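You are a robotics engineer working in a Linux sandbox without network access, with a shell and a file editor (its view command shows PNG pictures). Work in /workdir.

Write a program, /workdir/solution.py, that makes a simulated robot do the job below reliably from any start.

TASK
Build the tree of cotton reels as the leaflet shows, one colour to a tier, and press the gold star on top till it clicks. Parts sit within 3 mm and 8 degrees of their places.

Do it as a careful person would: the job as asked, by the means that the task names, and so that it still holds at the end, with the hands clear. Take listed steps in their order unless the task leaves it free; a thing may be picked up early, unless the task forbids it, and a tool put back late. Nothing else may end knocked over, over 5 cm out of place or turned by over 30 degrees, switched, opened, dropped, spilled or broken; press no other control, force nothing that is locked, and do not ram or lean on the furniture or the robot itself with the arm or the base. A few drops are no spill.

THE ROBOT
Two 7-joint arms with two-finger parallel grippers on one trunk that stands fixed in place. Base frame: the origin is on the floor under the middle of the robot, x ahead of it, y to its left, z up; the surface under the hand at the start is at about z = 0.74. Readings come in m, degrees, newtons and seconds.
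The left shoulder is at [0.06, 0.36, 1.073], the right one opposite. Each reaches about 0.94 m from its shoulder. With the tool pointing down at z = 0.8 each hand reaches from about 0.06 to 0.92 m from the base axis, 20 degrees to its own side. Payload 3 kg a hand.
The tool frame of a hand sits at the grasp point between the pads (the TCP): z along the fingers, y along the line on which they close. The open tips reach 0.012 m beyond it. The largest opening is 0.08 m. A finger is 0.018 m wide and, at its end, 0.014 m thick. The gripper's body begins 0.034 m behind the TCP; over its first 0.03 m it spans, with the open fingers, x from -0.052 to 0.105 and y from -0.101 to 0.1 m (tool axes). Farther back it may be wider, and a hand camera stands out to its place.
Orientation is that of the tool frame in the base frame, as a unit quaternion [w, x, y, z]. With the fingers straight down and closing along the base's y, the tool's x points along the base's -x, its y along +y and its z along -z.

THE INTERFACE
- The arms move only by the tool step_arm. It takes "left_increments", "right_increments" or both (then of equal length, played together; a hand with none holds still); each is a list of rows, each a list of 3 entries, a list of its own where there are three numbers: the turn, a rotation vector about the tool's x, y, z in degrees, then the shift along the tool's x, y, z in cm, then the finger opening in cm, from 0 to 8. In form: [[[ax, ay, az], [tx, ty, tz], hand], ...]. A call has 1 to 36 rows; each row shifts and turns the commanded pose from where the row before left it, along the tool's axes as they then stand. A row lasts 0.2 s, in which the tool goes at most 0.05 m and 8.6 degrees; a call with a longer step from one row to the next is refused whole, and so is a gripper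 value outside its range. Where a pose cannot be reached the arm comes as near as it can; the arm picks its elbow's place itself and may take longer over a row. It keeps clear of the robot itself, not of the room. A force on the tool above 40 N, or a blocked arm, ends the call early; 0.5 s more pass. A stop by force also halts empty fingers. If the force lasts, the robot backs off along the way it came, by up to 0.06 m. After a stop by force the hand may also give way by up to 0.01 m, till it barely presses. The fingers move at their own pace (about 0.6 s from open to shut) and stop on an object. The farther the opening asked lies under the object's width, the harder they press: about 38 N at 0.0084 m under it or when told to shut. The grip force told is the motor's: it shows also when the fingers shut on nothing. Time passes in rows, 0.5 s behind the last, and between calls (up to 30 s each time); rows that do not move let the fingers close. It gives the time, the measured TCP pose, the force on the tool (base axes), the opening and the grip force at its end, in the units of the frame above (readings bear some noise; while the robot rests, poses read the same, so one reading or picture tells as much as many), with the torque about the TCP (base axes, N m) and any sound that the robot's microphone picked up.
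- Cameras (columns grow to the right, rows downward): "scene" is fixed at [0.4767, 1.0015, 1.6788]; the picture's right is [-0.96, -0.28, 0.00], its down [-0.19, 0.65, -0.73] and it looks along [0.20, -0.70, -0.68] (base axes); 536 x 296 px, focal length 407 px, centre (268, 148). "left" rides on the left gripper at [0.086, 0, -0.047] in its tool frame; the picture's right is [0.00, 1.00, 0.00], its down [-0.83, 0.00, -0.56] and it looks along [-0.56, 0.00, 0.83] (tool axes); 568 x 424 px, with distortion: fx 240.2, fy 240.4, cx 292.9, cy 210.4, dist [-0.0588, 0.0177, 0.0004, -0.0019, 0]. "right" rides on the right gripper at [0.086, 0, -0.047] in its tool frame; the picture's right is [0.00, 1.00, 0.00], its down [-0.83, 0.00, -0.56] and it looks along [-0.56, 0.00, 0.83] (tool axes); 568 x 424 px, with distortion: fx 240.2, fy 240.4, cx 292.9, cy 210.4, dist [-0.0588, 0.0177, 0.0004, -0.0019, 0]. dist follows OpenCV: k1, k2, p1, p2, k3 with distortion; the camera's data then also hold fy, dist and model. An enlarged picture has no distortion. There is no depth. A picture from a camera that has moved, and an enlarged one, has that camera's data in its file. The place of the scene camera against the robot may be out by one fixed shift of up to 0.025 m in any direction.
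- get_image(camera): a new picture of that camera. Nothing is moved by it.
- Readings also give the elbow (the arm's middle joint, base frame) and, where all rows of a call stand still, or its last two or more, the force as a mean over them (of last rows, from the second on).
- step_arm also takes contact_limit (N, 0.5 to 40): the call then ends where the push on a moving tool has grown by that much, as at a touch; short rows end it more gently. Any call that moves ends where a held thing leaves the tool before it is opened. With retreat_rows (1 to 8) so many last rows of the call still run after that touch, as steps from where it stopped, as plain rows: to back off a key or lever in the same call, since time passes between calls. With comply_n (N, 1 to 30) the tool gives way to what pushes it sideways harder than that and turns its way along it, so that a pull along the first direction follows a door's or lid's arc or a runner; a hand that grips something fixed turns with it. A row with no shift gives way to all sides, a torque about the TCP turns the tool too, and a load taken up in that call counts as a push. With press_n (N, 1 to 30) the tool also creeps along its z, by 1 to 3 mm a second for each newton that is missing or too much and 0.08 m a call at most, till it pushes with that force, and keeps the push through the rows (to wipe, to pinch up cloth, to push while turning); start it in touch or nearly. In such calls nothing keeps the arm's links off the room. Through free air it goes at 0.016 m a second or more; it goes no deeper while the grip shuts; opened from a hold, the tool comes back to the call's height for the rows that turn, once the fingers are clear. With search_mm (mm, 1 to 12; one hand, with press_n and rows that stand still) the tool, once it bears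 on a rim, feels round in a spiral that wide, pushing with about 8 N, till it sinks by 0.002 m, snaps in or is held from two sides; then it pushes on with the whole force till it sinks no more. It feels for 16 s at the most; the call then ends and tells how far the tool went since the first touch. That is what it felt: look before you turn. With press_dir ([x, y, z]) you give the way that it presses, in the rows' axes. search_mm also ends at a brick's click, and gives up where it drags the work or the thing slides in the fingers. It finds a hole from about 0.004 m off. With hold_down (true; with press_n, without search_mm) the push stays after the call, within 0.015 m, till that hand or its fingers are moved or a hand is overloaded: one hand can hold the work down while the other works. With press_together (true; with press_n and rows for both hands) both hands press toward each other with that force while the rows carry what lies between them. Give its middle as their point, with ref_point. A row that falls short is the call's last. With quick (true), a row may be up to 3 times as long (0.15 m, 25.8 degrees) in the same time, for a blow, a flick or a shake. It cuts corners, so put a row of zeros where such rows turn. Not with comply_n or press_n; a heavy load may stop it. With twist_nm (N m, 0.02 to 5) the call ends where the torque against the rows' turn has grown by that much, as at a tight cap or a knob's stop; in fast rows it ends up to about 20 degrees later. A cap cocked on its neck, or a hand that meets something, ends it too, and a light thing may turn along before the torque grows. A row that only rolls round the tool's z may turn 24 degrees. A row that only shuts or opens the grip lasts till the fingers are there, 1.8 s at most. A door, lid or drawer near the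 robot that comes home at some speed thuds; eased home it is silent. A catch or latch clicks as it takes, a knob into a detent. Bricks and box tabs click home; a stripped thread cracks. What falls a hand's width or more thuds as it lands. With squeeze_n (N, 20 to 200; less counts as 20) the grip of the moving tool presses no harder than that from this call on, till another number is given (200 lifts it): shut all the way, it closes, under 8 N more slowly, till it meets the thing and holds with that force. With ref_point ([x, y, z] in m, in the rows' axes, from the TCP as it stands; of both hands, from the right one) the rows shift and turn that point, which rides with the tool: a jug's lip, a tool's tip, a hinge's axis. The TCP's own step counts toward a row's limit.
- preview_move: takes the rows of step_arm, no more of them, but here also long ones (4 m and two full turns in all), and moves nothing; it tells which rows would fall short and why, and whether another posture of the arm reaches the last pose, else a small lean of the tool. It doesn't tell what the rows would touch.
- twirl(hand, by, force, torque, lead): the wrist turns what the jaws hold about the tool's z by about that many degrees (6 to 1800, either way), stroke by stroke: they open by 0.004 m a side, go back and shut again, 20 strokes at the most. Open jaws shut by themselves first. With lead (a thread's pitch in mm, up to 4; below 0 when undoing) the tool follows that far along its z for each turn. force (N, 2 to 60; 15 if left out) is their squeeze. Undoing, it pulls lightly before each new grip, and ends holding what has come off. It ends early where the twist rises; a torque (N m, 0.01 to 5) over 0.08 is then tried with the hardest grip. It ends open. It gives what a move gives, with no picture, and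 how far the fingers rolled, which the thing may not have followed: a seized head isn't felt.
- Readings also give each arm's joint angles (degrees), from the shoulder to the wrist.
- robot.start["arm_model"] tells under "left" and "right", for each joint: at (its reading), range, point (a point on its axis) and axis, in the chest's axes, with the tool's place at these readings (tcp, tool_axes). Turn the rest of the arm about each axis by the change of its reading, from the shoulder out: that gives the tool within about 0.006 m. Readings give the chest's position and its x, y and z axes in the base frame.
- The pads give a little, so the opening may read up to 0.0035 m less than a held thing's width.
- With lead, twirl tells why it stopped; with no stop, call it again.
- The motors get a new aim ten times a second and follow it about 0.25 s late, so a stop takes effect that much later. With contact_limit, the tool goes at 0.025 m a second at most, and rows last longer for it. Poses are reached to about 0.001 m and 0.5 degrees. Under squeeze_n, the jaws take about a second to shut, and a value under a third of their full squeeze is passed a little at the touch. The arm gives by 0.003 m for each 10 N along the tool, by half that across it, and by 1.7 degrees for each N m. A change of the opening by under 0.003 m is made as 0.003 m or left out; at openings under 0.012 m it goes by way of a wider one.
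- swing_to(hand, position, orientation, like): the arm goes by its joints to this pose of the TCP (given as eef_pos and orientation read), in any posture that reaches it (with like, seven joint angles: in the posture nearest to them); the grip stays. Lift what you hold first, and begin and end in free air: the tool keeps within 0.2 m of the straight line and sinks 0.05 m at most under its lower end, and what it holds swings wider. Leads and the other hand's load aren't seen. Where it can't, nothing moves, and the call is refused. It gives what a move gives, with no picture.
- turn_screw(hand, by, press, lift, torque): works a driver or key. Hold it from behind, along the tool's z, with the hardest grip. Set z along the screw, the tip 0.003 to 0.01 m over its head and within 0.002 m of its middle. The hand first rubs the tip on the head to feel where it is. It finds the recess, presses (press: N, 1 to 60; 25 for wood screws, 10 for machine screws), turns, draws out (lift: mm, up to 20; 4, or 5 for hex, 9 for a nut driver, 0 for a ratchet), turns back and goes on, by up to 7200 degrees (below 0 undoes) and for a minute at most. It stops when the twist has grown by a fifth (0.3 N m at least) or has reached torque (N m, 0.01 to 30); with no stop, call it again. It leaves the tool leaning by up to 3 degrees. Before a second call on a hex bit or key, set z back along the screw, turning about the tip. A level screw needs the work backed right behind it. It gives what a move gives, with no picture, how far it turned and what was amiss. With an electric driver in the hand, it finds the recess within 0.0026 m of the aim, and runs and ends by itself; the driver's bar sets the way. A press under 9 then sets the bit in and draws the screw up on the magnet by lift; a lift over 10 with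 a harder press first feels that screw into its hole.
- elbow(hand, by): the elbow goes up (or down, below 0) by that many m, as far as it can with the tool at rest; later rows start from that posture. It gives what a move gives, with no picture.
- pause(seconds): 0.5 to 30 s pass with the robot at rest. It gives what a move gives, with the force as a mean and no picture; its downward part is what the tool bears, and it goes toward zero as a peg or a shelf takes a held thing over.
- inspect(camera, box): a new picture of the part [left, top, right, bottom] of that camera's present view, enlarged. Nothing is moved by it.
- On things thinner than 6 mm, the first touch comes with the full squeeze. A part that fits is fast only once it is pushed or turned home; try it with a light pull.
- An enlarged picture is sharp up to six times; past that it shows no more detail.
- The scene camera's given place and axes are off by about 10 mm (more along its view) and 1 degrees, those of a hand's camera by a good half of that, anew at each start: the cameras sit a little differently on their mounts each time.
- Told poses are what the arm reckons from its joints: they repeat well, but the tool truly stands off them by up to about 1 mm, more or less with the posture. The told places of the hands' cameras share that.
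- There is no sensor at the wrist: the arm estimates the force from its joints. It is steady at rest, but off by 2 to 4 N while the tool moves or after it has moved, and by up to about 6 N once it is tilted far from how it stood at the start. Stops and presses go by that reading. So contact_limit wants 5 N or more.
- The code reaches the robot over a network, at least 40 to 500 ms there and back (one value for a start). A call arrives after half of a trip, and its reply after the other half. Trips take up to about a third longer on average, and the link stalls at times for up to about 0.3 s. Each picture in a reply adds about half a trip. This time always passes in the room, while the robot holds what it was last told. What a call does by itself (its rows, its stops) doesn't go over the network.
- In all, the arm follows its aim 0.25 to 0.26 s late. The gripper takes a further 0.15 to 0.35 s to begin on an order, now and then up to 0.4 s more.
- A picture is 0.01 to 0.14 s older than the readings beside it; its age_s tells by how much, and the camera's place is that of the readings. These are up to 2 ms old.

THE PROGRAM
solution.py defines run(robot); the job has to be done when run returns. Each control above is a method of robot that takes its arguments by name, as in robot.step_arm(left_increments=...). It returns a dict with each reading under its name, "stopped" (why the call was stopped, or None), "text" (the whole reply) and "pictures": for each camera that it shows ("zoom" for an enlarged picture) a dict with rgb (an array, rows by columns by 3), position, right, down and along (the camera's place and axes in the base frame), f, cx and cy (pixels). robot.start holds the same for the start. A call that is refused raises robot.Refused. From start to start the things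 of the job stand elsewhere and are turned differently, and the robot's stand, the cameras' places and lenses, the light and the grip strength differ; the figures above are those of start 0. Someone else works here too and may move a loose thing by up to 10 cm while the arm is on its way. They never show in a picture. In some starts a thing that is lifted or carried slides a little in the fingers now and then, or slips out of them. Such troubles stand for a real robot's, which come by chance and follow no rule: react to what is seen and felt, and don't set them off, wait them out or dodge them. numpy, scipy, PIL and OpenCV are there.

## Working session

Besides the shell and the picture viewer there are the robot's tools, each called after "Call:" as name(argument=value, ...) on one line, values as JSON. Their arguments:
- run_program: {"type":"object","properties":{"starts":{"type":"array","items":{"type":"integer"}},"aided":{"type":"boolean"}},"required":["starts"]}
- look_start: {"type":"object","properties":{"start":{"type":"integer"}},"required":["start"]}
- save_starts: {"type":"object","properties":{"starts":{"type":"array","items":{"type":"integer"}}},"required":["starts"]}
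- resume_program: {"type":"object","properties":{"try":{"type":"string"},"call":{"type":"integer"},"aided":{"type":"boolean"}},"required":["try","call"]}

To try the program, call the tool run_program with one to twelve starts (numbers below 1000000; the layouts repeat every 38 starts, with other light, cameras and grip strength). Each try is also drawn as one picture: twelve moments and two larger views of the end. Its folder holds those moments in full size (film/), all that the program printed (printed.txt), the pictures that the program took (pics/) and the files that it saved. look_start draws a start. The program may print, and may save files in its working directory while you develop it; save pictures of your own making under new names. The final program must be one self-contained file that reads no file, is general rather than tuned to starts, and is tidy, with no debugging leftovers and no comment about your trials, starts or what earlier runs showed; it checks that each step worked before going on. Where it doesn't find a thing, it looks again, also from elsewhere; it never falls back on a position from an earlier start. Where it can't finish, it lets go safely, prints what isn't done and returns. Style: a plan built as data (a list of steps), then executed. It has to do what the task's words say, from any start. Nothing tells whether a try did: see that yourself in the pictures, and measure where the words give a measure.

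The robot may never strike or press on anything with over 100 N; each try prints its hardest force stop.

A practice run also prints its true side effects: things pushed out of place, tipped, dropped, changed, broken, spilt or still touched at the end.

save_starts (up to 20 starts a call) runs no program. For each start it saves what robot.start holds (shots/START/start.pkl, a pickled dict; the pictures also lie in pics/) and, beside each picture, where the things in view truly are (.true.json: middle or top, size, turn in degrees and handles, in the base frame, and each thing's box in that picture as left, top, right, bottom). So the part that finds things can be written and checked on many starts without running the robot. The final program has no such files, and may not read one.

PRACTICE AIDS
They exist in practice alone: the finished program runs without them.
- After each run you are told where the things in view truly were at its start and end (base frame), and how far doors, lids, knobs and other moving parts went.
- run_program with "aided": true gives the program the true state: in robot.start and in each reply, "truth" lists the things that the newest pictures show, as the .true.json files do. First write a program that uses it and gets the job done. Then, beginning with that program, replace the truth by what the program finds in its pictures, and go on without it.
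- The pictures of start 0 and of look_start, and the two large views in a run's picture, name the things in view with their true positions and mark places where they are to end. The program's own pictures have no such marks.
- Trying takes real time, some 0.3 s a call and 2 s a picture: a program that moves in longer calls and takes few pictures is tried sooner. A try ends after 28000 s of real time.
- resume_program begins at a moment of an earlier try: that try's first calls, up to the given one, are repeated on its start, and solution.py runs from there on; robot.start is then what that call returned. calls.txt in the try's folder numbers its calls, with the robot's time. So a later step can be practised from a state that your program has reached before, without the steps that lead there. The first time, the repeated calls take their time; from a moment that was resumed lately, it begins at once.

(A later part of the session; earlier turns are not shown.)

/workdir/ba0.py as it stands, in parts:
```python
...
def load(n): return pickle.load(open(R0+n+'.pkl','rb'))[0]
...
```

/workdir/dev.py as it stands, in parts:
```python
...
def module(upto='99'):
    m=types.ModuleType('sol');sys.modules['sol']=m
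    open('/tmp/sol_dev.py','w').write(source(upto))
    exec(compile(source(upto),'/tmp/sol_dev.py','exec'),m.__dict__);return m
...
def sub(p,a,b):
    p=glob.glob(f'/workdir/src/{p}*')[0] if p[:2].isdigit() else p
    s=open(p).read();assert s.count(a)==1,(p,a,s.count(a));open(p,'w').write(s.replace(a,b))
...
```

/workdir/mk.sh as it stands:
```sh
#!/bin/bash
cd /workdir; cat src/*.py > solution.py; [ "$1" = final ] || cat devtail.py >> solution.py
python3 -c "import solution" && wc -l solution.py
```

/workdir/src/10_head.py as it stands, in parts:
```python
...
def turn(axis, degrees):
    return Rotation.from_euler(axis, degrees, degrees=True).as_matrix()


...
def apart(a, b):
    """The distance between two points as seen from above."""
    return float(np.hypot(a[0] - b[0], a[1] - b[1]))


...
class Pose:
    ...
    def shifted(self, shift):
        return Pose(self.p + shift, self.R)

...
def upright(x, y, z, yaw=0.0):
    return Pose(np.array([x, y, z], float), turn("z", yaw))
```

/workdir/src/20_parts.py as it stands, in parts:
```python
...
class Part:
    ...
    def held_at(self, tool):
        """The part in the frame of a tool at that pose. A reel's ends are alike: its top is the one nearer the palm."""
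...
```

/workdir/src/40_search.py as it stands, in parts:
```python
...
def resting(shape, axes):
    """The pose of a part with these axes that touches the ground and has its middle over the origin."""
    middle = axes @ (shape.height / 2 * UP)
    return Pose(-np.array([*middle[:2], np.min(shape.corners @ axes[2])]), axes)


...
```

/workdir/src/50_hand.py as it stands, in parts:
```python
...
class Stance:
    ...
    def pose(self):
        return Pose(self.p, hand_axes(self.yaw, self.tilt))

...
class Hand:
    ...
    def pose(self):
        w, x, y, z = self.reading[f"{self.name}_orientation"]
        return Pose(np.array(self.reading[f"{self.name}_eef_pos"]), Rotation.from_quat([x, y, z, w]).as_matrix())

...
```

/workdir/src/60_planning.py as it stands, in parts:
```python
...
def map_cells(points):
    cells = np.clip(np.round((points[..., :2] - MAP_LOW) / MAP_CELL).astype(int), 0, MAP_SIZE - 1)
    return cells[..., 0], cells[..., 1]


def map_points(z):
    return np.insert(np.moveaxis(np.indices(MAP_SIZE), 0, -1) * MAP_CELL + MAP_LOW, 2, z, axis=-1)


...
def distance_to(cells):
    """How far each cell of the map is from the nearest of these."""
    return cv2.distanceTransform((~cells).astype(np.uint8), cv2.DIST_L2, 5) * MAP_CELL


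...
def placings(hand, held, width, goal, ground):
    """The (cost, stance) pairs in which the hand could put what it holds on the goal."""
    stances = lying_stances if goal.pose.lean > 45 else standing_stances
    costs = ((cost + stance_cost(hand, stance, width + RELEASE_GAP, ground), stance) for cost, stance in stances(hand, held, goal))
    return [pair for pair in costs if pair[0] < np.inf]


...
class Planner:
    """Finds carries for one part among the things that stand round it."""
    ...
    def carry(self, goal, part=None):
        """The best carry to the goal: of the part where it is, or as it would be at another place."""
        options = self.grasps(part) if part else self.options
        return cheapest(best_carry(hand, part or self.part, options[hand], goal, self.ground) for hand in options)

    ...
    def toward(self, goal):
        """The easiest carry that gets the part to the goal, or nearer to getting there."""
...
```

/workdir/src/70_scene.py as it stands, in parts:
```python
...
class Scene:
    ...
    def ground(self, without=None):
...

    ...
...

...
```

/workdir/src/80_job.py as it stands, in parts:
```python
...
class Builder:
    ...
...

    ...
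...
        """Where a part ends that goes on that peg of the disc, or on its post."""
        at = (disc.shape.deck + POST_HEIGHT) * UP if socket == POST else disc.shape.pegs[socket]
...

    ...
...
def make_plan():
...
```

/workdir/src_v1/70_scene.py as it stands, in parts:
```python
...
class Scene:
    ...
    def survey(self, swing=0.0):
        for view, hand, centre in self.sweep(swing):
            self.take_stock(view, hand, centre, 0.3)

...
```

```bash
    def corners''')
sub('40','part = Part(shape, seen.pose)','part = Part(shape, seen.pose, fallen=True)')
sub('40','''def fit_on_ground(view, part, others, freedom=STANDING):
    """Fits a part that stands or lies on something."""
    return fit(view, part, others, freedom, pivot=Pose(part.middle))


def fit_guess(view, part, others, freedom):''','''def fit_on_ground(view, part, others):
    """Fits a part that stands or lies on something."""
    return fit(view, part, others, TUMBLED if part.fallen else STANDING, pivot=Pose(part.middle))


def has_gone(view, part, others):
    """Whether the view shows the part's place clearly, and no such part in it."""
    if not view.shows(part.corners, 4).all():
        return False
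    alone, among = (np.sum(draw(view, parts, *view.box(part.corners)).owner == 0) for parts in ([part], [part, *others]))
    return among > 0.6 * alone and fit_on_ground(view, part, others).score < GOOD_FIT


def fit_guess(view, part, others):''')
sub('40','fit_on_ground(view, each, others, freedom)','fit_on_ground(view, each, others)')
sub('40','found + known, STANDING)','found + known)')
sub('40','fit_guess(view, guess, known, TUMBLED)','fit_guess(view, guess, known)')
sub('40','Part(shape, pose)))','Part(shape, pose, fallen)))')
sub('40','fit_on_ground(view, guess, hiding, ROUGHLY)','fit(view, guess, hiding, ROUGHLY)')
E
cat > src/70_scene.py <<'E'
# ---------------------------------------------------------------------------------------------
# Keeping track of the table
# ---------------------------------------------------------------------------------------------

SWEEP = (0.28, 0.08, -0.08, -0.28)   # sideways places at which the table is looked over
SWEEP_AHEAD, SWEEP_DISTANCE, SWEEP_RADIUS = 0.74, 0.30, 0.30
LEEWAY = 0.115                       # how far a hand may stick out beyond the places of the parts
HELD_FAST = np.array([0.0003, 0.0003, 0.0003, 0.3, 0.3, 0.5])
HELD_LOOSELY = np.array([0.004, 0.0007, 0.004, 1.0, 8.0, 3.0])
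SLIDES = ((0, 0), (0.005, 0), (0.01, 0), *product((0, 0.006), (-12, 12, -25, 25)))   # how far down, and how tipped
SIGHTS = ((0, 0), (0.04, 0), (0, 0.05), (0, -0.05), (0.08, 0), (0, 0.1), (0, -0.1), (0.12, 0), (0.05, 0.13), (0.05, -0.13))

Look = namedtuple("Look", "view hiding hand centre radius")


class Scene:
    """What is known of the table and the parts, and how the hands get about over them and look."""

    def __init__(self, robot):
        self.hands = [Hand(robot, name) for name in ("left", "right")]
        self.active = self.hands[1]
        self.table = 0.74
        self.bare = np.zeros(MAP_SIZE, bool)
        self.tree = []    # the base and all that has been seated, from the bottom up
        self.loose = []
        self.stood = []   # places where parts have been seen on the table: all between them is table

    def ground(self, without=None):
        allowed = distance_to(between(self.stood + [hand.shoulder for hand in self.hands])) < LEEWAY
        return Ground(self.table, self.others(without), self.bare, allowed, 0.05 if self.missing() else 0.012)

    def others(self, part=None):
        return [other for other in self.tree + self.loose if other is not part]

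    def disc(self, shape):
        return next(part for part in self.tree if part.shape is shape)

    def about(self, shape):
        return [part for part in self.loose if part.shape is shape]

    def due(self, shape):
        """How many parts of that shape should be lying about."""
        placed = self.tree + [hand.held for hand in self.hands if hand.held]
        return KIT[shape] - sum(part.shape is shape for part in placed)

    def missing(self):
        return [shape for shape in KIT if len(self.about(shape)) < self.due(shape)]

    def free_spots(self, shape, near, ground):
        """Places on the bare table with room for a part of that shape, the roomy ones near that point first."""
        inland = distance_to(~between(self.stood)) > max(0.0, shape.radius - REEL_RADIUS)
        room = (inland * distance_to(ground.covered | ground.clutter) - shape.radius)[::5, ::5]
        points = map_points(self.table)[::5, ::5]
        rank = np.linalg.norm((points - near)[..., :2], axis=-1) - 3 * np.minimum(room, 0.04)
        spots = []
        for point in points[room > 0.012][np.argsort(rank[room > 0.012])]:
            if all(apart(point, spot) > 0.04 for spot in spots):
                spots.append(point)
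                yield upright(*point, self.tree[0].pose.yaw)

    # Getting about

    def nearer_hand(self, point):
        holders = [hand for hand in self.hands if hand.held]
        return min(holders or self.hands, key=lambda hand: apart(hand.shoulder, point) - 0.1 * (hand is self.active))

    def above(self, hand, stance):
        """The stance, raised until the hand and its load are clear of everything."""
        return stance.shifted(max(0.0, self.ground().lift(hand.outline(stance))) * UP)

    def travel(self, hand, goal):
        """Rises as far as needed, crosses over and comes down to the goal. The other hand makes way."""
        if hand is not self.active:
            self.park()
            self.active = hand
        ground, way = self.ground(), [hand.aim, hand.aim, *hand.aim.steps_to(goal), goal]
        height = max(stance.p[2] + ground.lift(hand.outline(stance)) for stance in map(hand.drawn_in, way))
        hand.move(*(hand.drawn_in(stance.at_least(height)) for stance in way), goal)

    def park(self):
        self.travel(self.active, self.active.rest)
        self.active.unwind()

    def look(self, centre, radius, distance=0.24, swing=0.0, tilt=-20.0, hand=None):
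        """Brings a hand's camera to face the centre and takes a picture of what lies round it."""
        hand = hand or self.nearer_hand(centre)
        self.travel(hand, hand.drawn_in(self.above(hand, hand.viewpoint(centre, distance, swing, tilt))))
        return Look(hand.look(centre + circle(radius + 0.03)), hand.in_the_way(), hand, centre, radius)

    def sweep(self, swing=0.0):
        """Looks that together cover the table in front of the robot."""
        for y in SWEEP:
            hand, centre = self.hands[y < 0], np.array([SWEEP_AHEAD, y, self.table])
            yield self.look(centre, SWEEP_RADIUS, SWEEP_DISTANCE, swing - hand.heading(centre), hand=hand)

    # The base, and the cameras' true places

    def find_base(self):
        for look in chain(self.sweep(), self.sweep(40.0)):
            pose = find_base_roughly(look.view, look.centre, look.radius, look.hiding)
            if pose:
                self.tree = [Part(BASE, upright(*pose.p[:2], self.table, wrap(pose.yaw, BASE.period)))]
                return
        raise Trouble("the base is nowhere to be seen")

    def calibrate(self, hand):
        """Learns the camera's true place and colour cast, and the table's height, from views of the base."""
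        base, first, sightings = self.tree[0], hand is self.hands[0], []
        for swing, tilt in ((0, -20), (45, -5), (0, 15), (-45, -5)):
            look = self.look(base.pose.apply(BASE.deck * UP), 0.1, 0.25, swing, tilt, hand)
            pose = find_base_roughly(look.view, base.pose.p, 0.07, look.hiding)
            if pose:
                pose = pose @ upright(0, 0, 0, BASE.period * round((base.pose.yaw - pose.yaw) / BASE.period))
                sightings.append((look.view, fit(look.view, Part(BASE, pose), look.hiding, ROUGHLY)))
        if len(sightings) < 3 or any(seen.score < GOOD_FIT for _, seen in sightings):
            raise Trouble(f"the {hand.name} camera has lost sight of the base")
        mount, pose, miss = solve_mount(sightings, base.pose, 0.02 if first else 0.0005)
        if miss > 0.0007:
            raise Trouble(f"the {hand.name} camera's views of the base do not agree")
        view, seen = sightings[0]
        wood = sample(view.tint, view.project(seen.pose.apply(circle(0.05, BASE.deck, 90)))[None])
        hand.mount, hand.cast = mount, hand.cast + np.median(wood[0], axis=0) - WOOD_TINT
        self.table = pose.p[2] if first else (self.table + pose.p[2]) / 2
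        base.pose = upright(*pose.p[:2], self.table, pose.yaw)

    # The tree

    def follow_disc(self, view, hiding, disc):
        """Fits a disc of the tree in the view and moves the tree along. Tells whether it fitted."""
        seen = fit_on_ground(view, disc, self.others(disc) + hiding)
        if seen.score > GOOD_FIT:
            self.move_disc(disc, seen.pose)
        return seen.score > GOOD_FIT

    def move_disc(self, disc, pose):
        """The whole tree shifts with a disc, but only what rides on it turns with it."""
        before, after = disc.pose, upright(*pose.p[:2], disc.pose.p[2], pose.yaw)
        for number, part in enumerate(self.tree):
            rides = number >= self.tree.index(disc)
            part.pose = after @ before.inverse() @ part.pose if rides else part.pose.shifted(after.p - before.p)

    def locate_tree(self):
        """Looks down on the tree for the place and turn of each disc. Gives the look that showed them."""
        discs = [part for part in self.tree if part.shape.pegs]
        top = discs[-1]
        for swing, distance, radius in ((0, 0.24, 0.1), (0, 0.30, 0.22), (45, 0.30, 0.22), (-45, 0.36, 0.22)):
            look = self.look(top.pose.p, radius, distance, swing)
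            if not self.follow_disc(look.view, look.hiding, top):
                for found in likely_parts(look.view, [top.shape], top.pose.p, 0.15)[:1]:
                    turned = wrap(found.pose.yaw - top.pose.yaw, top.shape.period)
                    self.move_disc(discs[0], upright(*found.pose.p, discs[0].pose.yaw + turned))
            elif all([self.follow_disc(look.view, look.hiding, disc) for disc in discs]):
                return look
        raise Trouble("the tree cannot be made out")

    # Loose parts

    def take_stock(self, look):
        """Notes the loose parts and the bare table that a look shows."""
        view, hiding = look.view, self.tree + look.hiding
        shapes = [shape for shape in KIT if self.due(shape)]
        if not shapes:
            return
        found = find_standing(view, shapes, look.centre, look.radius, hiding + [part for part in self.loose if part.fallen])
        self.stood += [part.middle for part in found]
        earlier = [part for part in self.loose if not any(part.meets(other) for other in found)]
        for part in [part for part in earlier if apart(part.middle, look.centre) < look.radius]:
            if has_gone(view, part, hiding + found + [other for other in earlier if other is not part]):
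                earlier.remove(part)
        self.loose = found + sorted(earlier, key=lambda part: -apart(part.middle, look.centre))
        self.loose = [part for shape in shapes for part in self.about(shape)[:self.due(shape)]]
        self.note_bare(look)

    def note_bare(self, look):
        """Marks where the look shows the colour that the table has round the base."""
        view, hand, points = look.view, look.hand, map_points(self.table)
        drawn = draw(view, self.others() + look.hiding, np.zeros(2, int), view.size)
        pixels = view.project(points)
        shown = sample(cv2.erode((drawn.owner < 0).astype(np.float32), np.ones((7, 7))), pixels) > 0.9
        tint = sample(cv2.GaussianBlur(view.tint, (0, 0), 1.5), pixels)
        ring = np.abs(np.linalg.norm(points - self.tree[0].pose.p, axis=-1) - BASE.radius - 0.03) < 0.015
        if hand.table_tint is None and np.sum(shown & ring) > 300:
            hand.table_tint = np.median(tint[shown & ring], axis=0)
        if hand.table_tint is not None:
            self.bare[shown] = np.linalg.norm(tint[shown] - hand.table_tint, axis=-1) < 0.13

    def look_round(self, point, distance=0.24, swing=0.0):
        look = self.look(np.array([*point[:2], self.table]), 0.14, distance, swing)
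        self.take_stock(look)
        return look

    def search(self, near):
        """Looks for missing parts, however they lie: round that point, on the tree, then all over the table."""

        def looks():
            for swing, point in product((0.0, 50.0), (near, self.tree[0].pose.p)):
                yield self.look_round(point, 0.30, swing)
            for look in chain(self.sweep(), self.sweep(40.0), self.sweep(-40.0)):
                self.take_stock(look)
                yield look

        heights = np.arange(0.0, self.tree[-1].pose.p[2] - self.table + POST_HEIGHT + 0.03, 0.02)
        for look in looks():
            for shape in self.missing():
                while shape in self.missing():
                    part = find_fallen(look.view, shape, look.centre, look.radius, heights, self.others() + look.hiding)
                    if not (part and self.confirm(part)):
                        break
            if not self.missing():
                return

    def confirm(self, part):
        """Takes a fallen part for found if a closer look from another side shows it at the same place."""
        look = self.look(part.middle, part.shape.radius + 0.02, 0.22, -35.0)
        seen = fit_on_ground(look.view, part, self.others() + look.hiding)
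        moved, part.pose = np.linalg.norm(Part(part.shape, seen.pose).middle - part.middle), seen.pose
        if seen.score < sure_fit(part.shape) or moved > 0.015:
            return False
        self.loose.append(part)
        self.stood.append(part.middle)
        return True

    def look_at(self, hand, part):
        """Fits a part in a picture that the hand takes from where it is."""
        view = hand.look(np.vstack([part.corners, part.middle + circle(part.shape.radius + 0.012)]))
        return fit_on_ground(view, part, self.others(part) + hand.in_the_way())

    # What a hand holds

    def check_grip(self, hand):
        """Looks whether the held part has slid in the fingers, and notes how it now sits."""
        fingers, part = hand.in_the_way()
        view = hand.look(np.vstack([part.corners, part.pose.apply(circle(part.shape.radius + 0.005, -0.008))]))
        others, pivot = self.others() + [fingers], upright(*hand.pose.p, hand.aim.yaw)
        best = fit(view, part, others, HELD_FAST, 0.001, pivot)
        best = best._replace(score=best.score + 0.06)
        for drop, pitch in SLIDES:
            slid = replace(part, pose=pivot.nudged([0, 0, -drop, 0, pitch, 0]) @ pivot.inverse() @ part.pose)
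            best = max(best, fit(view, slid, others, HELD_LOOSELY, 0.004, pivot), key=lambda each: each.score)
            if best.score > 0.7:
                break
        if best.score > GOOD_FIT:
            hand.held.pose = hand.pose.inverse() @ best.pose

    def sight(self, hand, place, disc):
        """A stance close above the place from which the camera sees the disc's beads past the hand's load."""
        beads = disc.pose.apply(np.array(disc.shape.beads))
        best, most = self.above(hand, place), -1
        for ahead, aside in SIGHTS:
            stance = self.above(hand, place.shifted(turn("z", place.yaw) @ [ahead, aside, 0]))
            camera, parts = hand.camera(stance.pose), [disc, *self.tree, *hand.in_the_way(stance.pose)]
            pixels = np.round(camera.project(beads[camera.shows(beads, 15)])).astype(int)
            count = sum(np.all(draw(camera, parts, pixel - 2, pixel + 3).owner == 0)
                        and draw(camera, parts, pixel, pixel + 1).colour[0, 0] == RED for pixel in pixels)
            if hand.reaches(stance) and count > most:
                best, most = stance, count
            if most >= min(3, len(beads) - 1):
                break
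        return best


E
cat > src/80_job.py <<'E'
# ---------------------------------------------------------------------------------------------
# The job
# ---------------------------------------------------------------------------------------------

ATTEMPTS = 10
TOUCH, BUMP = 7.0, 10.0
FIRM_IN_FINGERS, FIRM = 18.0, 36.0


class Builder:
    def __init__(self, robot):
        self.scene = Scene(robot)
        self.clicked = False

    def carry_out(self, step):
        """Does a step of the plan, and after a mishap does it again. Tells whether it got done."""
        for attempt in range(ATTEMPTS):
            try:
                if attempt:
                    self.recover()
                step.action(self, *step.details)
                return True
            except Trouble as trouble:
                print(f"Trouble: {trouble}")
        return False

    def recover(self):
        scene, where = self.scene, self.scene.active.pose.p
        self.free_hand()
        if scene.stood:
            scene.locate_tree()
            if scene.missing():
                scene.search(where)

    # The steps of the plan

    def get_bearings(self):
        self.scene.find_base()
        for hand in self.scene.hands:
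            self.scene.calibrate(hand)

    def find_parts(self):
        for look in self.scene.sweep():
            self.scene.take_stock(look)
        if self.scene.missing():
            self.scene.search(self.scene.tree[0].pose.p)

    def fit_part(self, shape, disc_shape, socket):
        """Takes a loose part of that shape and seats it, by way of free spots if it has to."""
        disc = self.scene.disc(disc_shape)
        for _ in range(6):
            goal = self.socket_goal(disc, socket)
            if any(Part(shape, goal.pose).meets(part) for part in self.scene.tree if part.shape is shape):
                return
            carry = self.choose_carry(shape, goal)
            self.pick(carry)
            if carry.goal is goal:
                self.seat(carry.hand, disc, socket)
            else:
                self.set_down(carry.hand, carry.goal)
        raise Trouble(f"the {shape.name} gets no nearer to its place")

    def check_reels(self, reel, disc_shape):
        """Looks whether each peg of the disc still has its reel, and fills any that is empty."""
        scene = self.scene
        look = scene.locate_tree()
        for part in [part for part in scene.tree if part.shape is reel]:
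            if has_gone(look.view, part, scene.others(part) + look.hiding):
                scene.tree.remove(part)
        for peg in range(len(disc_shape.pegs)):
            self.fit_part(reel, disc_shape, peg)

    def true_up(self, shape):
        """Turns a tier by the tip of its post until it lines up with the base."""
        scene, tier = self.scene, self.scene.disc(shape)
        for _ in range(5):
            scene.locate_tree()
            error = wrap(scene.tree[0].pose.yaw - tier.pose.yaw, shape.period)
            if abs(error) < 1.2:
                return
            tip = tier.pose.apply((shape.height + 0.004) * UP)
            hand = min(scene.hands, key=lambda hand: apart(hand.shoulder, tip))
            self.close_in(hand, Stance(tip, hand.heading(tip), 0.0), 2 * POST_RADIUS + RELEASE_GAP)
            hand.set_opening(0.0)
            hand.move(replace(hand.aim, yaw=hand.aim.yaw + error))
            scene.move_disc(tier, tier.pose @ upright(0, 0, 0, error))
            self.let_go(hand)
        raise Trouble(f"the {shape.name} does not line up with the base")

    def press_star(self):
        """Unless it has clicked already, pushes the star home with the fingertips on its two level arms."""
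        scene, star = self.scene, self.scene.disc(STAR)
        if not self.clicked:
            arms = star.pose.apply((STAR.grip_heights[0] + 0.012) * UP)
            hand = min(scene.hands, key=lambda hand: apart(hand.shoulder, arms))
            hand.opening = 0.024
            over = scene.above(hand, Stance(arms, wrap(star.pose.yaw, 180), 0.0))
            scene.travel(hand, over)
            hand.trim(over, 0.0005)
            hand.heard = ""
            hand.lower(hand.pose.p[2] - arms[2] + 0.02, FIRM, shift=0.002)
            self.listen(hand)
            hand.move(over)
        if not self.clicked:
            raise Trouble("the star has not clicked")

    def stand_clear(self):
        self.scene.park()

    # Choosing

    def socket_goal(self, disc, socket):
        """Where a part ends that goes on that peg of the disc, or on its post."""
        at = (disc.shape.deck + POST_HEIGHT) * UP if socket == POST else disc.shape.pegs[socket]
        return Goal(upright(*disc.pose.apply(at), self.scene.tree[0].pose.yaw))

    def choose_carry(self, shape, goal):
        """The next carry toward getting a part of that shape to the goal, after a fresh look."""
        scene = self.scene

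        def effort(part):
            crowding = sum(max(0.0, 0.045 + other.shape.radius - apart(part.middle, other.middle)) for other in scene.others(part))
            return not part.fallen, apart(part.middle, goal.pose.p) + 5 * crowding

        if not scene.about(shape):
            raise Trouble(f"no {shape.name} is to be seen")
        expected = min(scene.about(shape), key=effort).middle
        scene.look_round(expected)
        part = min(scene.about(shape), key=lambda part: apart(part.middle, expected), default=None)
        if part is None or apart(part.middle, expected) > 0.14:
            raise Trouble(f"the {shape.name} has gone from its place")
        carry = Planner(scene, part).toward(goal)
        return self.make_room(part) if carry is NO_CARRY else carry

    def make_room(self, blocked):
        """A carry that takes a neighbour away from a part that neither hand can get at."""
        scene = self.scene
        top = max(number for number, part in enumerate(scene.tree) if part.shape.pegs)
        movable = [part for part in scene.loose + scene.tree[top + 1:] if part is not blocked]
        for part in sorted(movable, key=lambda part: apart(part.middle, blocked.middle) - part.shape.radius)[:4]:
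            planner = Planner(scene, part)
            carry = cheapest(planner.carry(spot) for spot in planner.spots(part.middle, 30)
                             if apart(spot.pose.p, blocked.middle) > part.shape.radius + 0.12)
            if carry is not NO_CARRY and apart(part.middle, blocked.middle) < part.shape.radius + 0.1:
                if part in scene.tree:
                    scene.tree.remove(part)
                    scene.loose.append(part)
                return carry
        raise Trouble(f"neither hand can get at the {blocked.shape.name}")

    # Handling

    def close_in(self, hand, stance, opening):
        """Brings the open fingers down to the stance."""
        hand.opening = opening
        over = self.scene.above(hand, stance)
        self.scene.travel(hand, over)
        hand.trim(over, 0.0007)
        if hand.lower(over.p[2] - stance.p[2], BUMP) and hand.pose.p[2] > stance.p[2] + 0.003:
            hand.failed.append(stance)
            raise Trouble("something is in the way of the fingers")

    def pick(self, carry):
        scene, hand, part, grasp = self.scene, carry.hand, carry.part, carry.grasp
        hand.opening = grasp.opening
        scene.travel(hand, scene.above(hand, grasp.stance))
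        seen = scene.look_at(hand, part)
        if seen.score < GOOD_FIT:
            scene.loose.remove(part)
            hand.failed.append(grasp.stance)
            raise Trouble(f"the {part.shape.name} is no longer where it was")
        tool, part.pose = seen.pose @ part.pose.inverse() @ grasp.stance.pose, seen.pose
        yaw = grasp.stance.yaw + wrap(bearing(tool.R[:, 1]) - 90 - grasp.stance.yaw)
        self.close_in(hand, Stance(tool.p, yaw, grasp.stance.tilt), grasp.opening)
        hand.set_opening(0.0)
        if abs(hand.width - grasp.width + 0.001) > 0.003:
            hand.failed.append(grasp.stance)
            raise Trouble(f"the fingers have not closed on the {part.shape.name}")
        seen = scene.look_at(hand, part)
        scene.loose.remove(part)
        hand.held = Part(part.shape, seen.pose if seen.score > 0.3 else part.pose).held_at(hand.pose)

    def placing(self, hand, goal, keep_yaw=False):
        """The best stance in which the hand can put what it holds on the goal."""
        options = placings(hand, hand.held, hand.width, goal, self.scene.ground())
        stance = best_placing(options, hand.aim.yaw, keep_yaw or goal.fixes_turn(hand.held.shape))[1]
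        if stance is None:
            raise Trouble(f"the {hand.held.shape.name} cannot be put there as it sits in the fingers")
        return stance

    def take_aim(self, hand, disc, socket):
        """Looks at the held part and at the disc from close by. Gives the stance that seats the part."""
        scene = self.scene
        for _ in range(4):
            scene.travel(hand, scene.sight(hand, self.placing(hand, self.socket_goal(disc, socket)), disc))
            scene.check_grip(hand)
            if not scene.follow_disc(hand.look(disc.corners), hand.in_the_way(), disc):
                scene.locate_tree()
                continue
            place = self.placing(hand, self.socket_goal(disc, socket), keep_yaw=True)
            if abs(place.yaw - hand.aim.yaw) < 10 and abs(place.tilt - hand.aim.tilt) < 3:
                return place
        raise Trouble("the part cannot be lined up with its place")

    def seat(self, hand, disc, socket):
        """Puts the held part on its peg or post, lets go, and looks whether it has stayed there."""
        scene, shape = self.scene, hand.held.shape
        if not any(self.slip_over(hand, disc, socket, feel=attempt > 0) for attempt in range(4)):
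            raise Trouble(f"the {shape.name} does not go down over its place")
        goal, now = self.socket_goal(disc, socket).pose, hand.pose @ hand.held.pose
        part = Part(shape, upright(*goal.p[:2], max(goal.p[2], now.p[2]), now.yaw))
        self.let_go(hand, part)
        seen = scene.look_at(hand, part)
        scene.loose.remove(part)
        if seen.score < GOOD_FIT or np.linalg.norm(seen.pose.p - part.pose.p) > 0.004:
            raise Trouble(f"the {shape.name} has not stayed in its place")
        scene.tree.append(Part(shape, upright(*goal.p, seen.pose.yaw)))

    def slip_over(self, hand, disc, socket, feel):
        """Lowers the held part over its peg or post. Tells whether it went down; if not, it is lifted again."""
        entry = SPIGOT_HEIGHT if socket == POST else PEG_HEIGHT
        place = self.take_aim(hand, disc, socket)
        over = self.scene.above(hand, place)

        def short():
            return hand.pose.p[2] - place.p[2]

        self.scene.travel(hand, over)
        hand.heard = ""
        if not hand.lower(over.p[2] - place.p[2] - entry - 0.004, BUMP):
            hand.trim(place, 0.00035)
            hand.lower(entry + 0.01, TOUCH, shift=0.003)
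            if feel and abs(short() - entry) < 0.003:
                hand.feel_for_hole()
            if hand.held.shape is STAR and short() < entry - 0.003:
                if not self.listen(hand):
                    hand.lower(short() + 0.008, FIRM_IN_FINGERS, shift=0.002)
                    self.listen(hand)
                return True
            if 0.003 < short() < entry - 0.002:
                hand.lower(short() + 0.006, TOUCH, shift=0.003)
            if short() < 0.003:
                return True
        hand.move(hand.aim.at_least(over.p[2]))
        return False

    def listen(self, hand):
        self.clicked |= "snap" in hand.heard or "click" in hand.heard
        return self.clicked

    def set_down(self, hand, goal):
        """Puts the held part on a free spot of the table."""
        scene = self.scene
        scene.travel(hand, scene.above(hand, self.placing(hand, goal)))
        scene.check_grip(hand)
        place = self.placing(hand, goal)
        scene.travel(hand, scene.above(hand, place))
        if not hand.lower(hand.aim.p[2] - place.p[2] - 0.006, BUMP):
            hand.lower(0.014, TOUCH, shift=0.003)
        if hand.pose.p[2] > place.p[2] + 0.005:
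            hand.failed.append(place)
            raise Trouble("the spot is not free")
        self.let_go(hand, Part(hand.held.shape, goal.pose, fallen=goal.pose.lean > 45))

    def let_go(self, hand, left=None):
        """Opens the fingers and lifts them clear. Left is the part as it then stands."""
        hand.ease()
        hand.held = None
        self.scene.loose += [left] * bool(left)
        hand.set_opening(hand.width + RELEASE_GAP)
        hand.move(hand.drawn_in(self.scene.above(hand, hand.aim)))

    def free_hand(self):
        """Leaves the working hand empty and clear of everything. What it holds goes on the table."""
        scene, hand = self.scene, self.scene.active
        if not hand.held:
            return self.let_go(hand)
        hand.move(hand.drawn_in(scene.above(hand, hand.aim)))
        shape, ground = hand.held.shape, scene.ground()
        spots = list(islice(scene.free_spots(shape, hand.pose.p, ground), 30))
        lying = [resting(shape, turn("z", way) @ turn("y", 90)) for way in range(0, 180, 45) if not shape.period]
        goals = [Goal(spot, shape.sway) for spot in spots] + [Goal(pose.shifted(spot.p)) for spot in spots for pose in lying]
        for goal in goals:
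            if placings(hand, hand.held, hand.width, goal, ground):
                return self.set_down(hand, goal)
        raise Trouble(f"there is no place to put the {shape.name} down")


Step = namedtuple("Step", "text action details")


def make_plan():
    plan = [Step("find the base", Builder.get_bearings, ()), Step("find the parts", Builder.find_parts, ())]
    for disc, reel, cover in LEAFLET:
        far_first = sorted(range(len(disc.pegs)), key=lambda peg: -disc.pegs[peg][0])
        plan += [Step(f"put {reel.name} {number} of {len(far_first)} on the {disc.name}", Builder.fit_part, (reel, disc, peg))
                 for number, peg in enumerate(far_first, 1)]
        plan.append(Step(f"see that the {disc.name} has all its reels", Builder.check_reels, (reel, disc)))
        if disc is not BASE:
            plan.append(Step(f"see that the {disc.name} is still lined up", Builder.true_up, (disc,)))
        plan.append(Step(f"put the {cover.name} on the post of the {disc.name}", Builder.fit_part, (cover, disc, POST)))
        if cover is not STAR:
            plan.append(Step(f"line the {cover.name} up with the base", Builder.true_up, (cover,)))
    return plan + [Step("press the star till it clicks", Builder.press_star, ()),
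                   Step("take the hands clear", Builder.stand_clear, ())]


def run(robot):
    builder, plan = Builder(robot), make_plan()
    for number, step in enumerate(plan):
        if not builder.carry_out(step):
            print("Not done: " + "; ".join(later.text for later in plan[number:]))
            with suppress(Trouble):
                builder.free_hand()
                builder.stand_clear()
            return
        print(f"Done: {step.text}")
E
python3 - <<'E'
from dev import *
sub('10','from itertools import islice, product','from itertools import chain, islice, product')
s=open('devtail.py').read()
s=s.replace("    if isinstance(x, (Hand, Shape))","    if isinstance(x, Goal): return 'Goal(%s%s)' % (_f(x.pose), ' sway' if x.sway else '')\n    if isinstance(x, Grasp): return '%s w%.3f o%.3f' % (_f(x.stance), x.width, x.opening)\n    if isinstance(x, (Look, Planner)): return ''\n    if isinstance(x, (Hand, Shape))")
a=s.index("def _scores");b=s.index("_trace(globals(), 'solve_mount'")
s=s[:a]+'''_fp0 = find_standing
def find_standing(*a, **k):
    _last.clear(); out = _fp0(*a, **k)
    sc = {id(f.pose): f.score for f in _last}
    print(' find_parts: ' + ' '.join('<%s %s y%.0f s%.2f>' % (p.shape.name, p.pose.p.round(3), p.pose.yaw, sc.get(id(p.pose), -1)) for p in out)); return out
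def _top(*a):
    s = ' '.join('%.2f' % x for x in sorted((f.score for f in _last), reverse=True)[:8]); _last.clear(); return s
def _gclear(name):
    fn = globals()[name]
    def w(*a, **k): _last.clear(); return fn(*a, **k)
    globals()[name] = w
_trace(globals(), 'find_fallen', False, after=lambda v, s, *a: s.name + ' ' + _top()); _gclear('find_fallen')
_trace(globals(), 'find_base_roughly', False, after=_top); _gclear('find_base_roughly')
_hg0 = has_gone
def has_gone(view, part, others):
    _last.clear(); out = _hg0(view, part, others); print(' has_gone', _f(part), out, _top()); return out
_trace(Scene, 'confirm', after=_top); _clear(Scene, 'confirm')
'''+s[b:]
s=s.replace("for _name in ('choose_carry', 'look_at', 'take_aim', 'relay'): _trace(Builder, _name)","for _name in ('choose_carry', 'take_aim', 'make_room'): _trace(Builder, _name)\nfor _name in ('relay', 'turn_round'): _trace(Planner, _name)\n_trace(Scene, 'look_at')")
s=s.replace("_trace(Scene, 'survey', after=lambda s, *a: (_f(s.loose), cv2.imwrite('bare%d.png' % _n[0], (s.bare * 128 + s.ground().covered * 127).astype(np.uint8))))","_trace(Builder, 'find_parts', after=lambda b: (_f(b.scene.loose), cv2.imwrite('bare%d.png' % _n[0], (b.scene.bare * 128 + b.scene.ground().covered * 127).astype(np.uint8))))")
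s=s.replace("    if isinstance(x, (list, tuple)):","    if isinstance(x, list) and len(x) > 0 and all(isinstance(y, Part) and y.shape.name == 'fingers' for y in x[:1]): return ''\n    if isinstance(x, (list, tuple)):")
open('devtail.py','w').write(s)
E
./mk.sh
```

```text
1777 solution.py
```

```bash
cd /workdir && ls shots/0 shots/0/pics && python3 -c "
import json;d=json.load(open('shots/0/pics/000_scene.true.json'));print(type(d),len(d));print(d[:3] if isinstance(d,list) else d)" ; grep -h "^ survey" runs/012_start*/printed.txt | cut -c1-1500 | head -3
```

```text
shots/0:
pics
start.pkl

shots/0/pics:
000_left.json
000_left.png
000_left.true.json
000_right.json
000_right.png
000_right.true.json
000_scene.json
000_scene.png
000_scene.true.json
<class 'dict'> 2
{'time_s': 0.0, 'things': [{'name': 'tree base', 'centre': [0.747, 0.12, 0.779], 'size': [0.196, 0.196, 0.079], 'yaw': -90.0, 'tilt': 0, 'foot_top_z': [0.74, 0.819], 'box': [233, 139, 293, 186]}, {'name': 'green cotton reel', 'centre': [0.596, 0.406, 0.762], 'size': [0.032, 0.032, 0.044], 'yaw': -48.0, 'tilt': 0, 'foot_top_z': [0.74, 0.784], 'box': [279, 232, 291, 252]}, {'name': 'green cotton reel', 'centre': [0.599, 0.329, 0.762], 'size': [0.032, 0.032, 0.044], 'yaw': -31.0, 'tilt': 0, 'foot_top_z': [0.74, 0.784], 'box': [285, 210, 297, 229]}, {'name': 'green cotton reel', 'centre': [0.598, 0.182, 0.762], 'size': [0.032, 0.032, 0.044], 'yaw': 24.0, 'tilt': 0, 'foot_top_z': [0.74, 0.784], 'box': [298, 174, 309, 191]}, {'name': 'green cotton reel', 'centre': [0.672, 0.399, 0.762], 'size': [0.032, 0.032, 0.044], 'yaw': 56.0, 'tilt': 0, 'foot_top_z': [0.74, 0.784], 'box': [253, 224, 265, 243]}, {'name': 'green cotton reel', 'centre': [0.679, 0.333, 0.762], 'size': [0.032, 0.032, 0.044], 'yaw': 87.0, 'tilt': 0,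 'foot_top_z': [0.74, 0.784], 'box': [258, 205, 269, 223]}, {'name': 'green cotton reel', 'centre': [0.599, 0.254, 0.762], 'size': [0.032, 0.032, 0.044], 'yaw': 155.0, 'tilt': 0, 'foot_top_z': [0.74, 0.784], 'box': [292, 191, 303, 209]}, {'name': 'green cotton reel', 'centre': [0.734, 0.387, 0.762], 'size': [0.032, 0.032, 0.044], 'yaw': 168.0, 'tilt': 0, 'foot_top_z': [0.74, 0.784], 'box': [233, 215, 245, 234]}, {'name': 'large round tier', 'centre': [0.869, 0.325, 0.772], 'size': [0.15, 0.15, 0.065], 'yaw': -67.0, 'tilt': 0, 'foot_top_z': [0.74, 0.805], 'box': [178, 182, 229, 222]}, {'name': 'red cotton reel', 'centre': [0.625, -0.202, 0.762], 'size': [0.032, 0.032, 0.044], 'yaw': -94.0, 'tilt': 0, 'foot_top_z': [0.74, 0.784], 'box': [315, 101, 324, 116]}, {'name': 'red cotton reel', 'centre': [0.604, -0.118, 0.762], 'size': [0.032, 0.032, 0.044], 'yaw': -91.0, 'tilt': 0, 'foot_top_z': [0.74, 0.784], 'box': [315, 116, 325, 130]}, {'name': 'red cotton reel', 'centre': [0.599, 0.052, 0.762], 'size': [0.032, 0.032, 0.044], 'yaw': -26.0, 'tilt': 0, 'foot_top_z': [0.74, 0.784], 'box': [307, 147, 317, 163]}, {'name': 'red cotton reel', 'centre': [0.657, -0.153, 0.762], 'size': [0.032, 0.032, 0.044], 'yaw': -2.0, 'tilt': 0, 'foot_top_z': [0.74, 0.784], 'box': [303, 107, 313, 122]}, {'name': 'red cotton reel', 'centre': [0.598, -0.02, 0.762], 'size': [0.032, 0.032, 0.044], 'yaw': 53.0, 'tilt': 0, 'foot_top_z': [0.74, 0.784], 'box': [311, 133, 322, 148]}, {'name': 'small round tier', 'centre': [0.878, -0.033, 0.772], 'size': [0.11, 0.11, 0.065], 'yaw': -76.0, 'tilt': 0, 'foot_top_z': [0.74, 0.805], 'box': [225, 114, 256, 138]}, {'name': 'white cotton reel', 'centre': [0.773, -0.083, 0.762], 'size': [0.032, 0.032, 0.044], 'yaw': 122.0, 'tilt': 0, 'foot_top_z': [0.74, 0.784], 'box':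 [268, 113, 277, 128]}]}
 survey() = None ('[<green reel [0.6154 0.4095 0.7394] y3.4 l0.0>, <green reel [0.6784 0.4143 0.7394] y-2.1 l0.0>, <green reel [0.7368 0.3947 0.7394] y2.2 l0.0>, <green reel [0.6061 0.3472 0.7394] y2.2 l0.0>, <green reel [0.6998 0.2955 0.7393] y2.3 l0.0>, <green reel [0.618  0.2613 0.7393] y4.0 l0.0>, <green reel [0.6028 0.1532 0.7393] y2.6 l0.0>, <large tier [0.8558 0.3198 0.7393] y17.0 l0.1>, <red reel [ 0.5983 -0.0438  0.7393] y1.6 l0.0>, <red reel [ 0.6209 -0.1124  0.7394] y-0.7 l0.0>, <red reel [ 0.6077 -0.1784  0.7394] y-1.4 l0.0>, <red reel [ 0.662  -0.1979  0.7394] y2.5 l0.0>, <red reel [ 0.7443 -0.0255  0.7394] y2.8 l0.0>, <small tier [ 0.866  -0.0349  0.7394] y21.0 l0.1>, <white reel [ 0.6868 -0.067   0.7394] y1.8 l0.0>, <white reel [ 0.7413 -0.1893  0.7394] y2.2 l0.0>, <white reel [ 0.7461 -0.0861  0.7393] y-0.3 l0.0>, <star [ 0.8309 -0.1663  0.7394] y22.1 l0.0>]', True) [5.5s]
 survey() = None ('[<green reel [0.6118 0.4113 0.7402] y1.5 l0.0>, <green reel [0.6719 0.4162 0.7402] y2.0 l0.0>, <green reel [0.7366 0.4063 0.7402] y2.2 l0.0>, <green reel [0.7141 0.3438 0.7402] y4.0 l0.0>, <green reel [0.6159 0.3304 0.7402] y2.6 l0.1>, <green reel [0.7153 0.2582 0.7402] y2.6 l0.0>, <green reel [0.5869 0.2062 0.7402] y-2.1 l0.0>, <large tier [0.8396 0.3298 0.7402] y9.5 l0.1>, <red reel [ 0.6065 -0.1833  0.7402] y-3.4 l0.0>, <red reel [ 0.6194 -0.1064  0.7403] y2.6 l0.0>, <red reel [ 0.6729 -0.1838  0.7402] y3.2 l0.0>, <red reel [ 0.6782 -0.114   0.7403] y2.3 l0.0>, <red reel [ 0.6129 -0.0058  0.7402] y1.3 l0.0>, <small tier [ 0.8831 -0.0362  0.7401] y14.2 l0.0>, <white reel [ 0.6755 -0.0378  0.7402] y4.4 l0.0>, <white reel [ 0.7531 -0.0676  0.7403] y2.8 l0.0>, <white reel [ 0.7845 -0.1406  0.7403] y3.0 l0.0>, <star [ 0.8923 -0.1808  0.7403] y157.0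 l0.0>]', True) [5.1s]
```

```bash
cd /workdir && cat > synth.py <<'E'
import re,pickle,time,sys,numpy as np,glob
from dev import *
S=module()
class R:
    start=pickle.load(open('shots/0/start.pkl','rb'))
    class Refused(Exception): pass
def layouts():
    out=[]
    for f in sorted(glob.glob('runs/*/printed.txt')):
        for l in open(f):
            if l.startswith((' survey()',' find_parts()')):
                it=re.findall(r'<([a-z ]+) \[ *(\S+) +(\S+) +\S+ *\] y(\S+) ',l)
                if len(it)==18: out.append(it);break
    return out
SH={s.name:s for s in S.KIT}
def scene(it,placed=0):
    b=S.Builder(R);sc=b.scene
    sc.tree=[S.Part(S.BASE,S.upright(0.747,0.12,0.74,0))]
    sc.loose=[S.Part(SH[n],S.upright(float(x),float(y),0.74,float(a))) for n,x,y,a in it]
    sc.stood=[p.middle for p in sc.loose]
    P=S.map_points(0.74);sc.bare=(P[...,0]>0.55)&(P[...,0]<0.98)&(np.abs(P[...,1])<0.46)
    steps=[s for s in S.make_plan() if s.action is S.Builder.fit_part]
    for st in steps[:placed]:
        shape,disc,sock=st.details;g=b.socket_goal(sc.disc(disc),sock)
        p=min(sc.about(shape),key=lambda p:S.apart(p.middle,g.pose.p));sc.loose.remove(p);sc.tree.append(S.Part(shape,g.pose))
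    shape,disc,sock=steps[placed].details
    return b,sc,shape,b.socket_goal(sc.disc(disc),sock)
def show(c):
    if c.cost==np.inf: return 'NONE'
    s=c.grasp.stance
    return '%.2f %s y%.0f t%.0f w%.3f o%.3f -> %s l%.0f sway%.0f'%(c.cost,c.hand.name,s.yaw,s.tilt,c.grasp.width,c.grasp.opening,c.goal.pose.p.round(3),c.goal.pose.lean,c.goal.sway)
if __name__=='__main__':
    L=layouts();print(len(L))
    for k in (0,7,8,13,14,17):
        b,sc,shape,g=scene(L[0],k);t=time.time()
        print(k,shape.name,show(S.Planner(sc,sc.about(shape)[0]).toward(g)),round(time.time()-t,1))
    rng=np.random.default_rng(int(sys.argv[1]))
    for n in range(20):
        k=rng.choice([0,1,2,3,4,5,6,8,9,10,11,12,14,15,16])
        b,sc,shape,g=scene(L[rng.integers(len(L))],k)
        p=min(sc.about(shape),key=lambda p:S.apart(p.middle,g.pose.p));sc.loose.remove(p)
        gr=sc.ground()
        while True:
            xy=p.pose.p+np.r_[rng.normal(0,0.05,2),0];way=rng.uniform(0,180)
            q=S.Part(shape,S.resting(shape,S.turn('z',way)@S.turn('y',90)).shifted(xy),True)
            if xy[0]>0.57 and abs(xy[1])<0.44 and not gr.covered[S.map_cells(q.corners)].any(): break
        sc.loose.append(q);t=time.time()
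        c=S.Planner(sc,q).toward(g);extra=''
        if c.cost==np.inf:
            try: c=b.make_room(q);extra='ROOM '+c.part.shape.name
            except S.Trouble as e: extra=str(e)
        print(k,xy.round(2),round(way),'gap %.3f'%S.distance_to(gr.covered)[S.map_cells(q.corners)].min(),show(c),extra,round(time.time()-t,1),flush=True)
E
python3 synth.py 0
```

```text
3
0 green reel 0.76 left y-30 t0 w0.032 o0.050 -> [0.815 0.153 0.762] l0 sway0 0.3
7 large tier 4.13 left y0 t8 w0.020 o0.038 -> [0.747 0.12  0.807] l0 sway0 1.4
8 red reel 0.16 left y-30 t0 w0.032 o0.050 -> [0.792 0.153 0.815] l0 sway0 0.4
13 small tier 9.90 right y195 t-35 w0.020 o0.038 -> [0.747 0.12  0.86 ] l0 sway0 1.3
14 white reel 1.79 right y15 t0 w0.032 o0.050 -> [ 0.64 -0.03  0.74] l0 sway0 0.8
17 star 7.57 right y159 t-42 w0.057 o0.075 -> [0.747 0.12  0.913] l0 sway0 0.2
14 [ 0.68 -0.03  0.74] 3 gap 0.040 6.73 left y-177 t-42 w0.032 o0.050 -> [ 0.67 -0.12  0.74] l0 sway22  3.2
2 [0.68 0.28 0.74] 147 gap 0.041 7.06 left y-33 t-42 w0.032 o0.050 -> [0.65 0.24 0.74] l0 sway22  2.3
11 [ 0.68 -0.1   0.74] 5 gap 0.050 6.24 left y5 t22 w0.032 o0.050 -> [ 0.61 -0.13  0.74] l0 sway22  3.9
0 [0.6  0.14 0.74] 177 gap 0.025 8.23 left y-3 t0 w0.032 o0.050 -> [0.648 0.26  0.756] l90 sway0  7.8
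5 [0.68 0.37 0.74] 70 gap 0.050 5.41 left y-110 t-48 w0.032 o0.050 -> [0.7  0.27 0.74] l0 sway22  3.6
15 [ 0.8  -0.07  0.74] 56 gap 0.058 5.15 right y56 t22 w0.032 o0.050 -> [ 0.61 -0.07  0.74] l0 sway22  3.1
6 [0.65 0.42 0.74] 160 gap 0.125 6.46 left y70 t0 w0.044 o0.062 -> [0.706 0.344 0.756] l90 sway0  10.1
3 [0.75 0.33 0.74] 158 gap 0.016 6.97 left y-202 t22 w0.032 o0.050 -> [0.67 0.29 0.74] l0 sway22  1.6
1 [0.63 0.19 0.74] 9 gap 0.011 6.83 left y9 t0 w0.032 o0.050 -> [0.588 0.25  0.756] l90 sway0  7.9
9 [ 0.61 -0.06  0.74] 36 gap 0.016 7.55 left y-144 t22 w0.032 o0.050 -> [0.65 0.   0.74] l0 sway22  2.0
12 [ 0.64 -0.29  0.74] 113 gap 0.172 6.75 left y-67 t28 w0.032 o0.050 -> [0.61 0.   0.74] l0 sway22  2.5
12 [ 0.66 -0.21  0.74] 90 gap 0.105 5.35 left y-90 t28 w0.032 o0.050 -> [ 0.6  -0.04  0.74] l0 sway22  2.9
0 [0.75 0.3  0.74] 90 gap 0.018 6.64 left y-0 t0 w0.044 o0.062 -> [0.674 0.264 0.756] l90 sway0  5.7
6 [0.58 0.39 0.74] 132 gap 0.181 6.87 left y-48 t-48 w0.032 o0.050 -> [0.73 0.28 0.74] l0 sway22  4.2
12 [ 0.64 -0.15  0.74] 131 gap 0.081 5.77 right y131 t28 w0.032 o0.050 -> [ 0.61 -0.16  0.74] l0 sway22  4.1
16 [ 0.76 -0.18  0.74] 27 gap 0.076 5.17 right y27 t22 w0.032 o0.050 -> [ 0.61 -0.14  0.74] l0 sway22  2.5
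8 [ 0.62 -0.04  0.74] 86 gap 0.025 0.50 right y30 t0 w0.032 o0.050 -> [ 0.73 -0.16  0.74] l0 sway0 ROOM white reel 1.5
4 [0.62 0.38 0.74] 48 gap 0.008 0.42 left y-45 t0 w0.032 o0.050 -> [ 0.66 -0.02  0.74] l0 sway0 ROOM green reel 0.8
6 [0.66 0.35 0.74] 7 gap 0.099 5.73 left y7 t-42 w0.032 o0.050 -> [0.7  0.27 0.74] l0 sway22  3.4
14 [ 0.68 -0.04  0.74] 92 gap 0.040 7.40 right y92 t22 w0.032 o0.050 -> [ 0.61 -0.12  0.74] l0 sway22  2.1/tmp/sol_dev.py:997: RuntimeWarning: invalid value encountered in arcsin
  if np.degrees(np.arcsin(abs(axis[1]))) > 8 + goal.sway / 2:
```

```bash
cd /workdir && python3 - <<'E'
from dev import *
sub('60','if np.degrees(np.arcsin(abs(axis[1]))) > 8 + goal.sway / 2:','if abs(axis[1]) > np.sin(np.radians(8 + goal.sway / 2)):')
E
python3 - <<'E'
from synth import *
L=layouts()
b,sc,shape,g=scene(L[0],14)
for p in sc.about(shape):
    pl=S.Planner(sc,p);print(p.pose.p,g.pose.p,show(pl.carry(g)))
    for h in sc.hands:
        print(h.name,[(round(x.cost,2),round(x.stance.yaw),x.stance.tilt) for x in pl.options[h][:3]])
        for x in pl.options[h][:1]:
            print(sorted([(round(c,2),round(s.yaw)) for c,s in S.placings(h,p.held_at(x.stance.pose),0.032,g,pl.ground)])[:4])
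E
grep -n "choose_carry" runs/012_start2/printed.txt | cut -c1-250 | tail -8
```

```text
[ 0.796  -0.1729  0.74  ] [0.765      0.08882309 0.868     ] 5.16 right y15 t22 w0.032 o0.050 -> [0.765 0.089 0.868] l0 sway0
left []
right [(np.float64(0.0), 15, 0), (np.float64(0.1), 0, 0), (np.float64(0.1), 30, 0)]
[]
[ 0.7725 -0.0808  0.74  ] [0.765      0.08882309 0.868     ] 3.17 left y-30 t15 w0.032 o0.050 -> [0.765 0.089 0.868] l0 sway0
left [(np.float64(1.62), -30, 15), (np.float64(1.78), -45, 15), (np.float64(2.28), -30, 15)]
[(np.float64(2.18), -30), (np.float64(2.32), -45), (np.float64(2.44), -60), (np.float64(2.55), -75)]
right [(np.float64(0.06), 30, 0), (np.float64(0.16), 45, 0), (np.float64(0.26), 60, 0)]
[]
[ 0.7166 -0.0183  0.74  ] [0.765      0.08882309 0.868     ] 2.64 left y-60 t0 w0.032 o0.050 -> [0.765 0.089 0.868] l0 sway0
left [(np.float64(1.6), -135, -28), (np.float64(1.75), -135, -20), (np.float64(1.83), -150, -20)]
[(np.float64(4.01), -90)]
right [(np.float64(0.32), 75, 0), (np.float64(0.58), 60, 8), (np.float64(0.69), 75, 8)]
[]
459: choose_carry(red reel [0.7272 0.0684 0.8144] y-0.5 l0.0) = Carry(0.93 right <red reel [ 0.6622 -0.1982  0.7393] y-0.0 l0.0> St([ 0.6622 -0.1982  0.7723] y15.0 t8.0) -> [0.7272 0.0684 0.8144] y-0.5 l0.0)  [0.6s]
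495: choose_carry(red reel [0.6887 0.1217 0.8144] y-0.5 l0.0) = Carry(0.37 left <red reel [ 0.6078 -0.179   0.7393] y-2.2 l0.0> St([ 0.6078 -0.179   0.7723] y-45.0 t0.0) -> [0.6887 0.1217 0.8144] y-0.5 l0.0)  [0.5s]
535: choose_carry(small tier [0.7451 0.1217 0.8594] y-0.5 l0.0) = Carry(12.28 right <small tier [ 0.8651 -0.0354  0.7392] y20.0 l0.1> St([ 0.8651 -0.0354  0.7822] y195.0 t-28.0) -> [0.7451 0.1217 0.8594] y-0.5 l0.0)  [1.4s]
581: choose_carry(white reel [0.7626 0.0907 0.8674] y-0.4 l0.0) = Carry(0.23 left <white reel [ 0.6872 -0.0681  0.7392] y-0.1 l0.0> St([ 0.6872 -0.0681  0.7722] y-45.0 t0.0) -> [0.7626 0.0907 0.8674] y-0.4 l0.0)  [0.8s]
610: choose_carry(white reel [0.7627 0.1528 0.8674] y-0.4 l0.0) = Carry(2.36 left <white reel [ 0.7468 -0.0875  0.7391] y0.2 l0.0> St([ 0.7468 -0.0875  0.7721] y-45.0 t15.0) -> [0.7627 0.1528 0.8674] y-0.4 l0.0)  [0.8s]
645: choose_carry(white reel [0.7084 0.1225 0.8674] y-0.4 l0.0) = Carry(1.17 right <white reel [ 0.7411 -0.1894  0.7393] y-1.8 l0.0> St([ 0.7411 -0.1894  0.7723] y15.0 t8.0) -> [0.7084 0.1225 0.8674] y-0.4 l0.0)  [0.7s]
705: choose_carry(star [0.7446 0.1219 0.9124] y-0.5 l0.0) = Carry(3.93 right <star [ 0.8307 -0.1665  0.7393] y24.0 l0.0> St([ 0.8306 -0.1665  0.7845] y24.0 t8.0) -> [ 0.66   -0.13    0.7394] y-0.5 l0.0)  [0.9s]
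727: choose_carry(star [0.7446 0.1219 0.9124] y-0.5 l0.0) = Carry(0.66 left <star [ 0.661  -0.1302  0.7394] y0.7 l0.0> St([ 0.661  -0.1302  0.7846] y0.7 t0.0) -> [0.7446 0.1219 0.9124] y-0.5 l0.0)  [0.5s]
```

```bash
cd /workdir && ./mk.sh
```

```text
1777 solution.py
```

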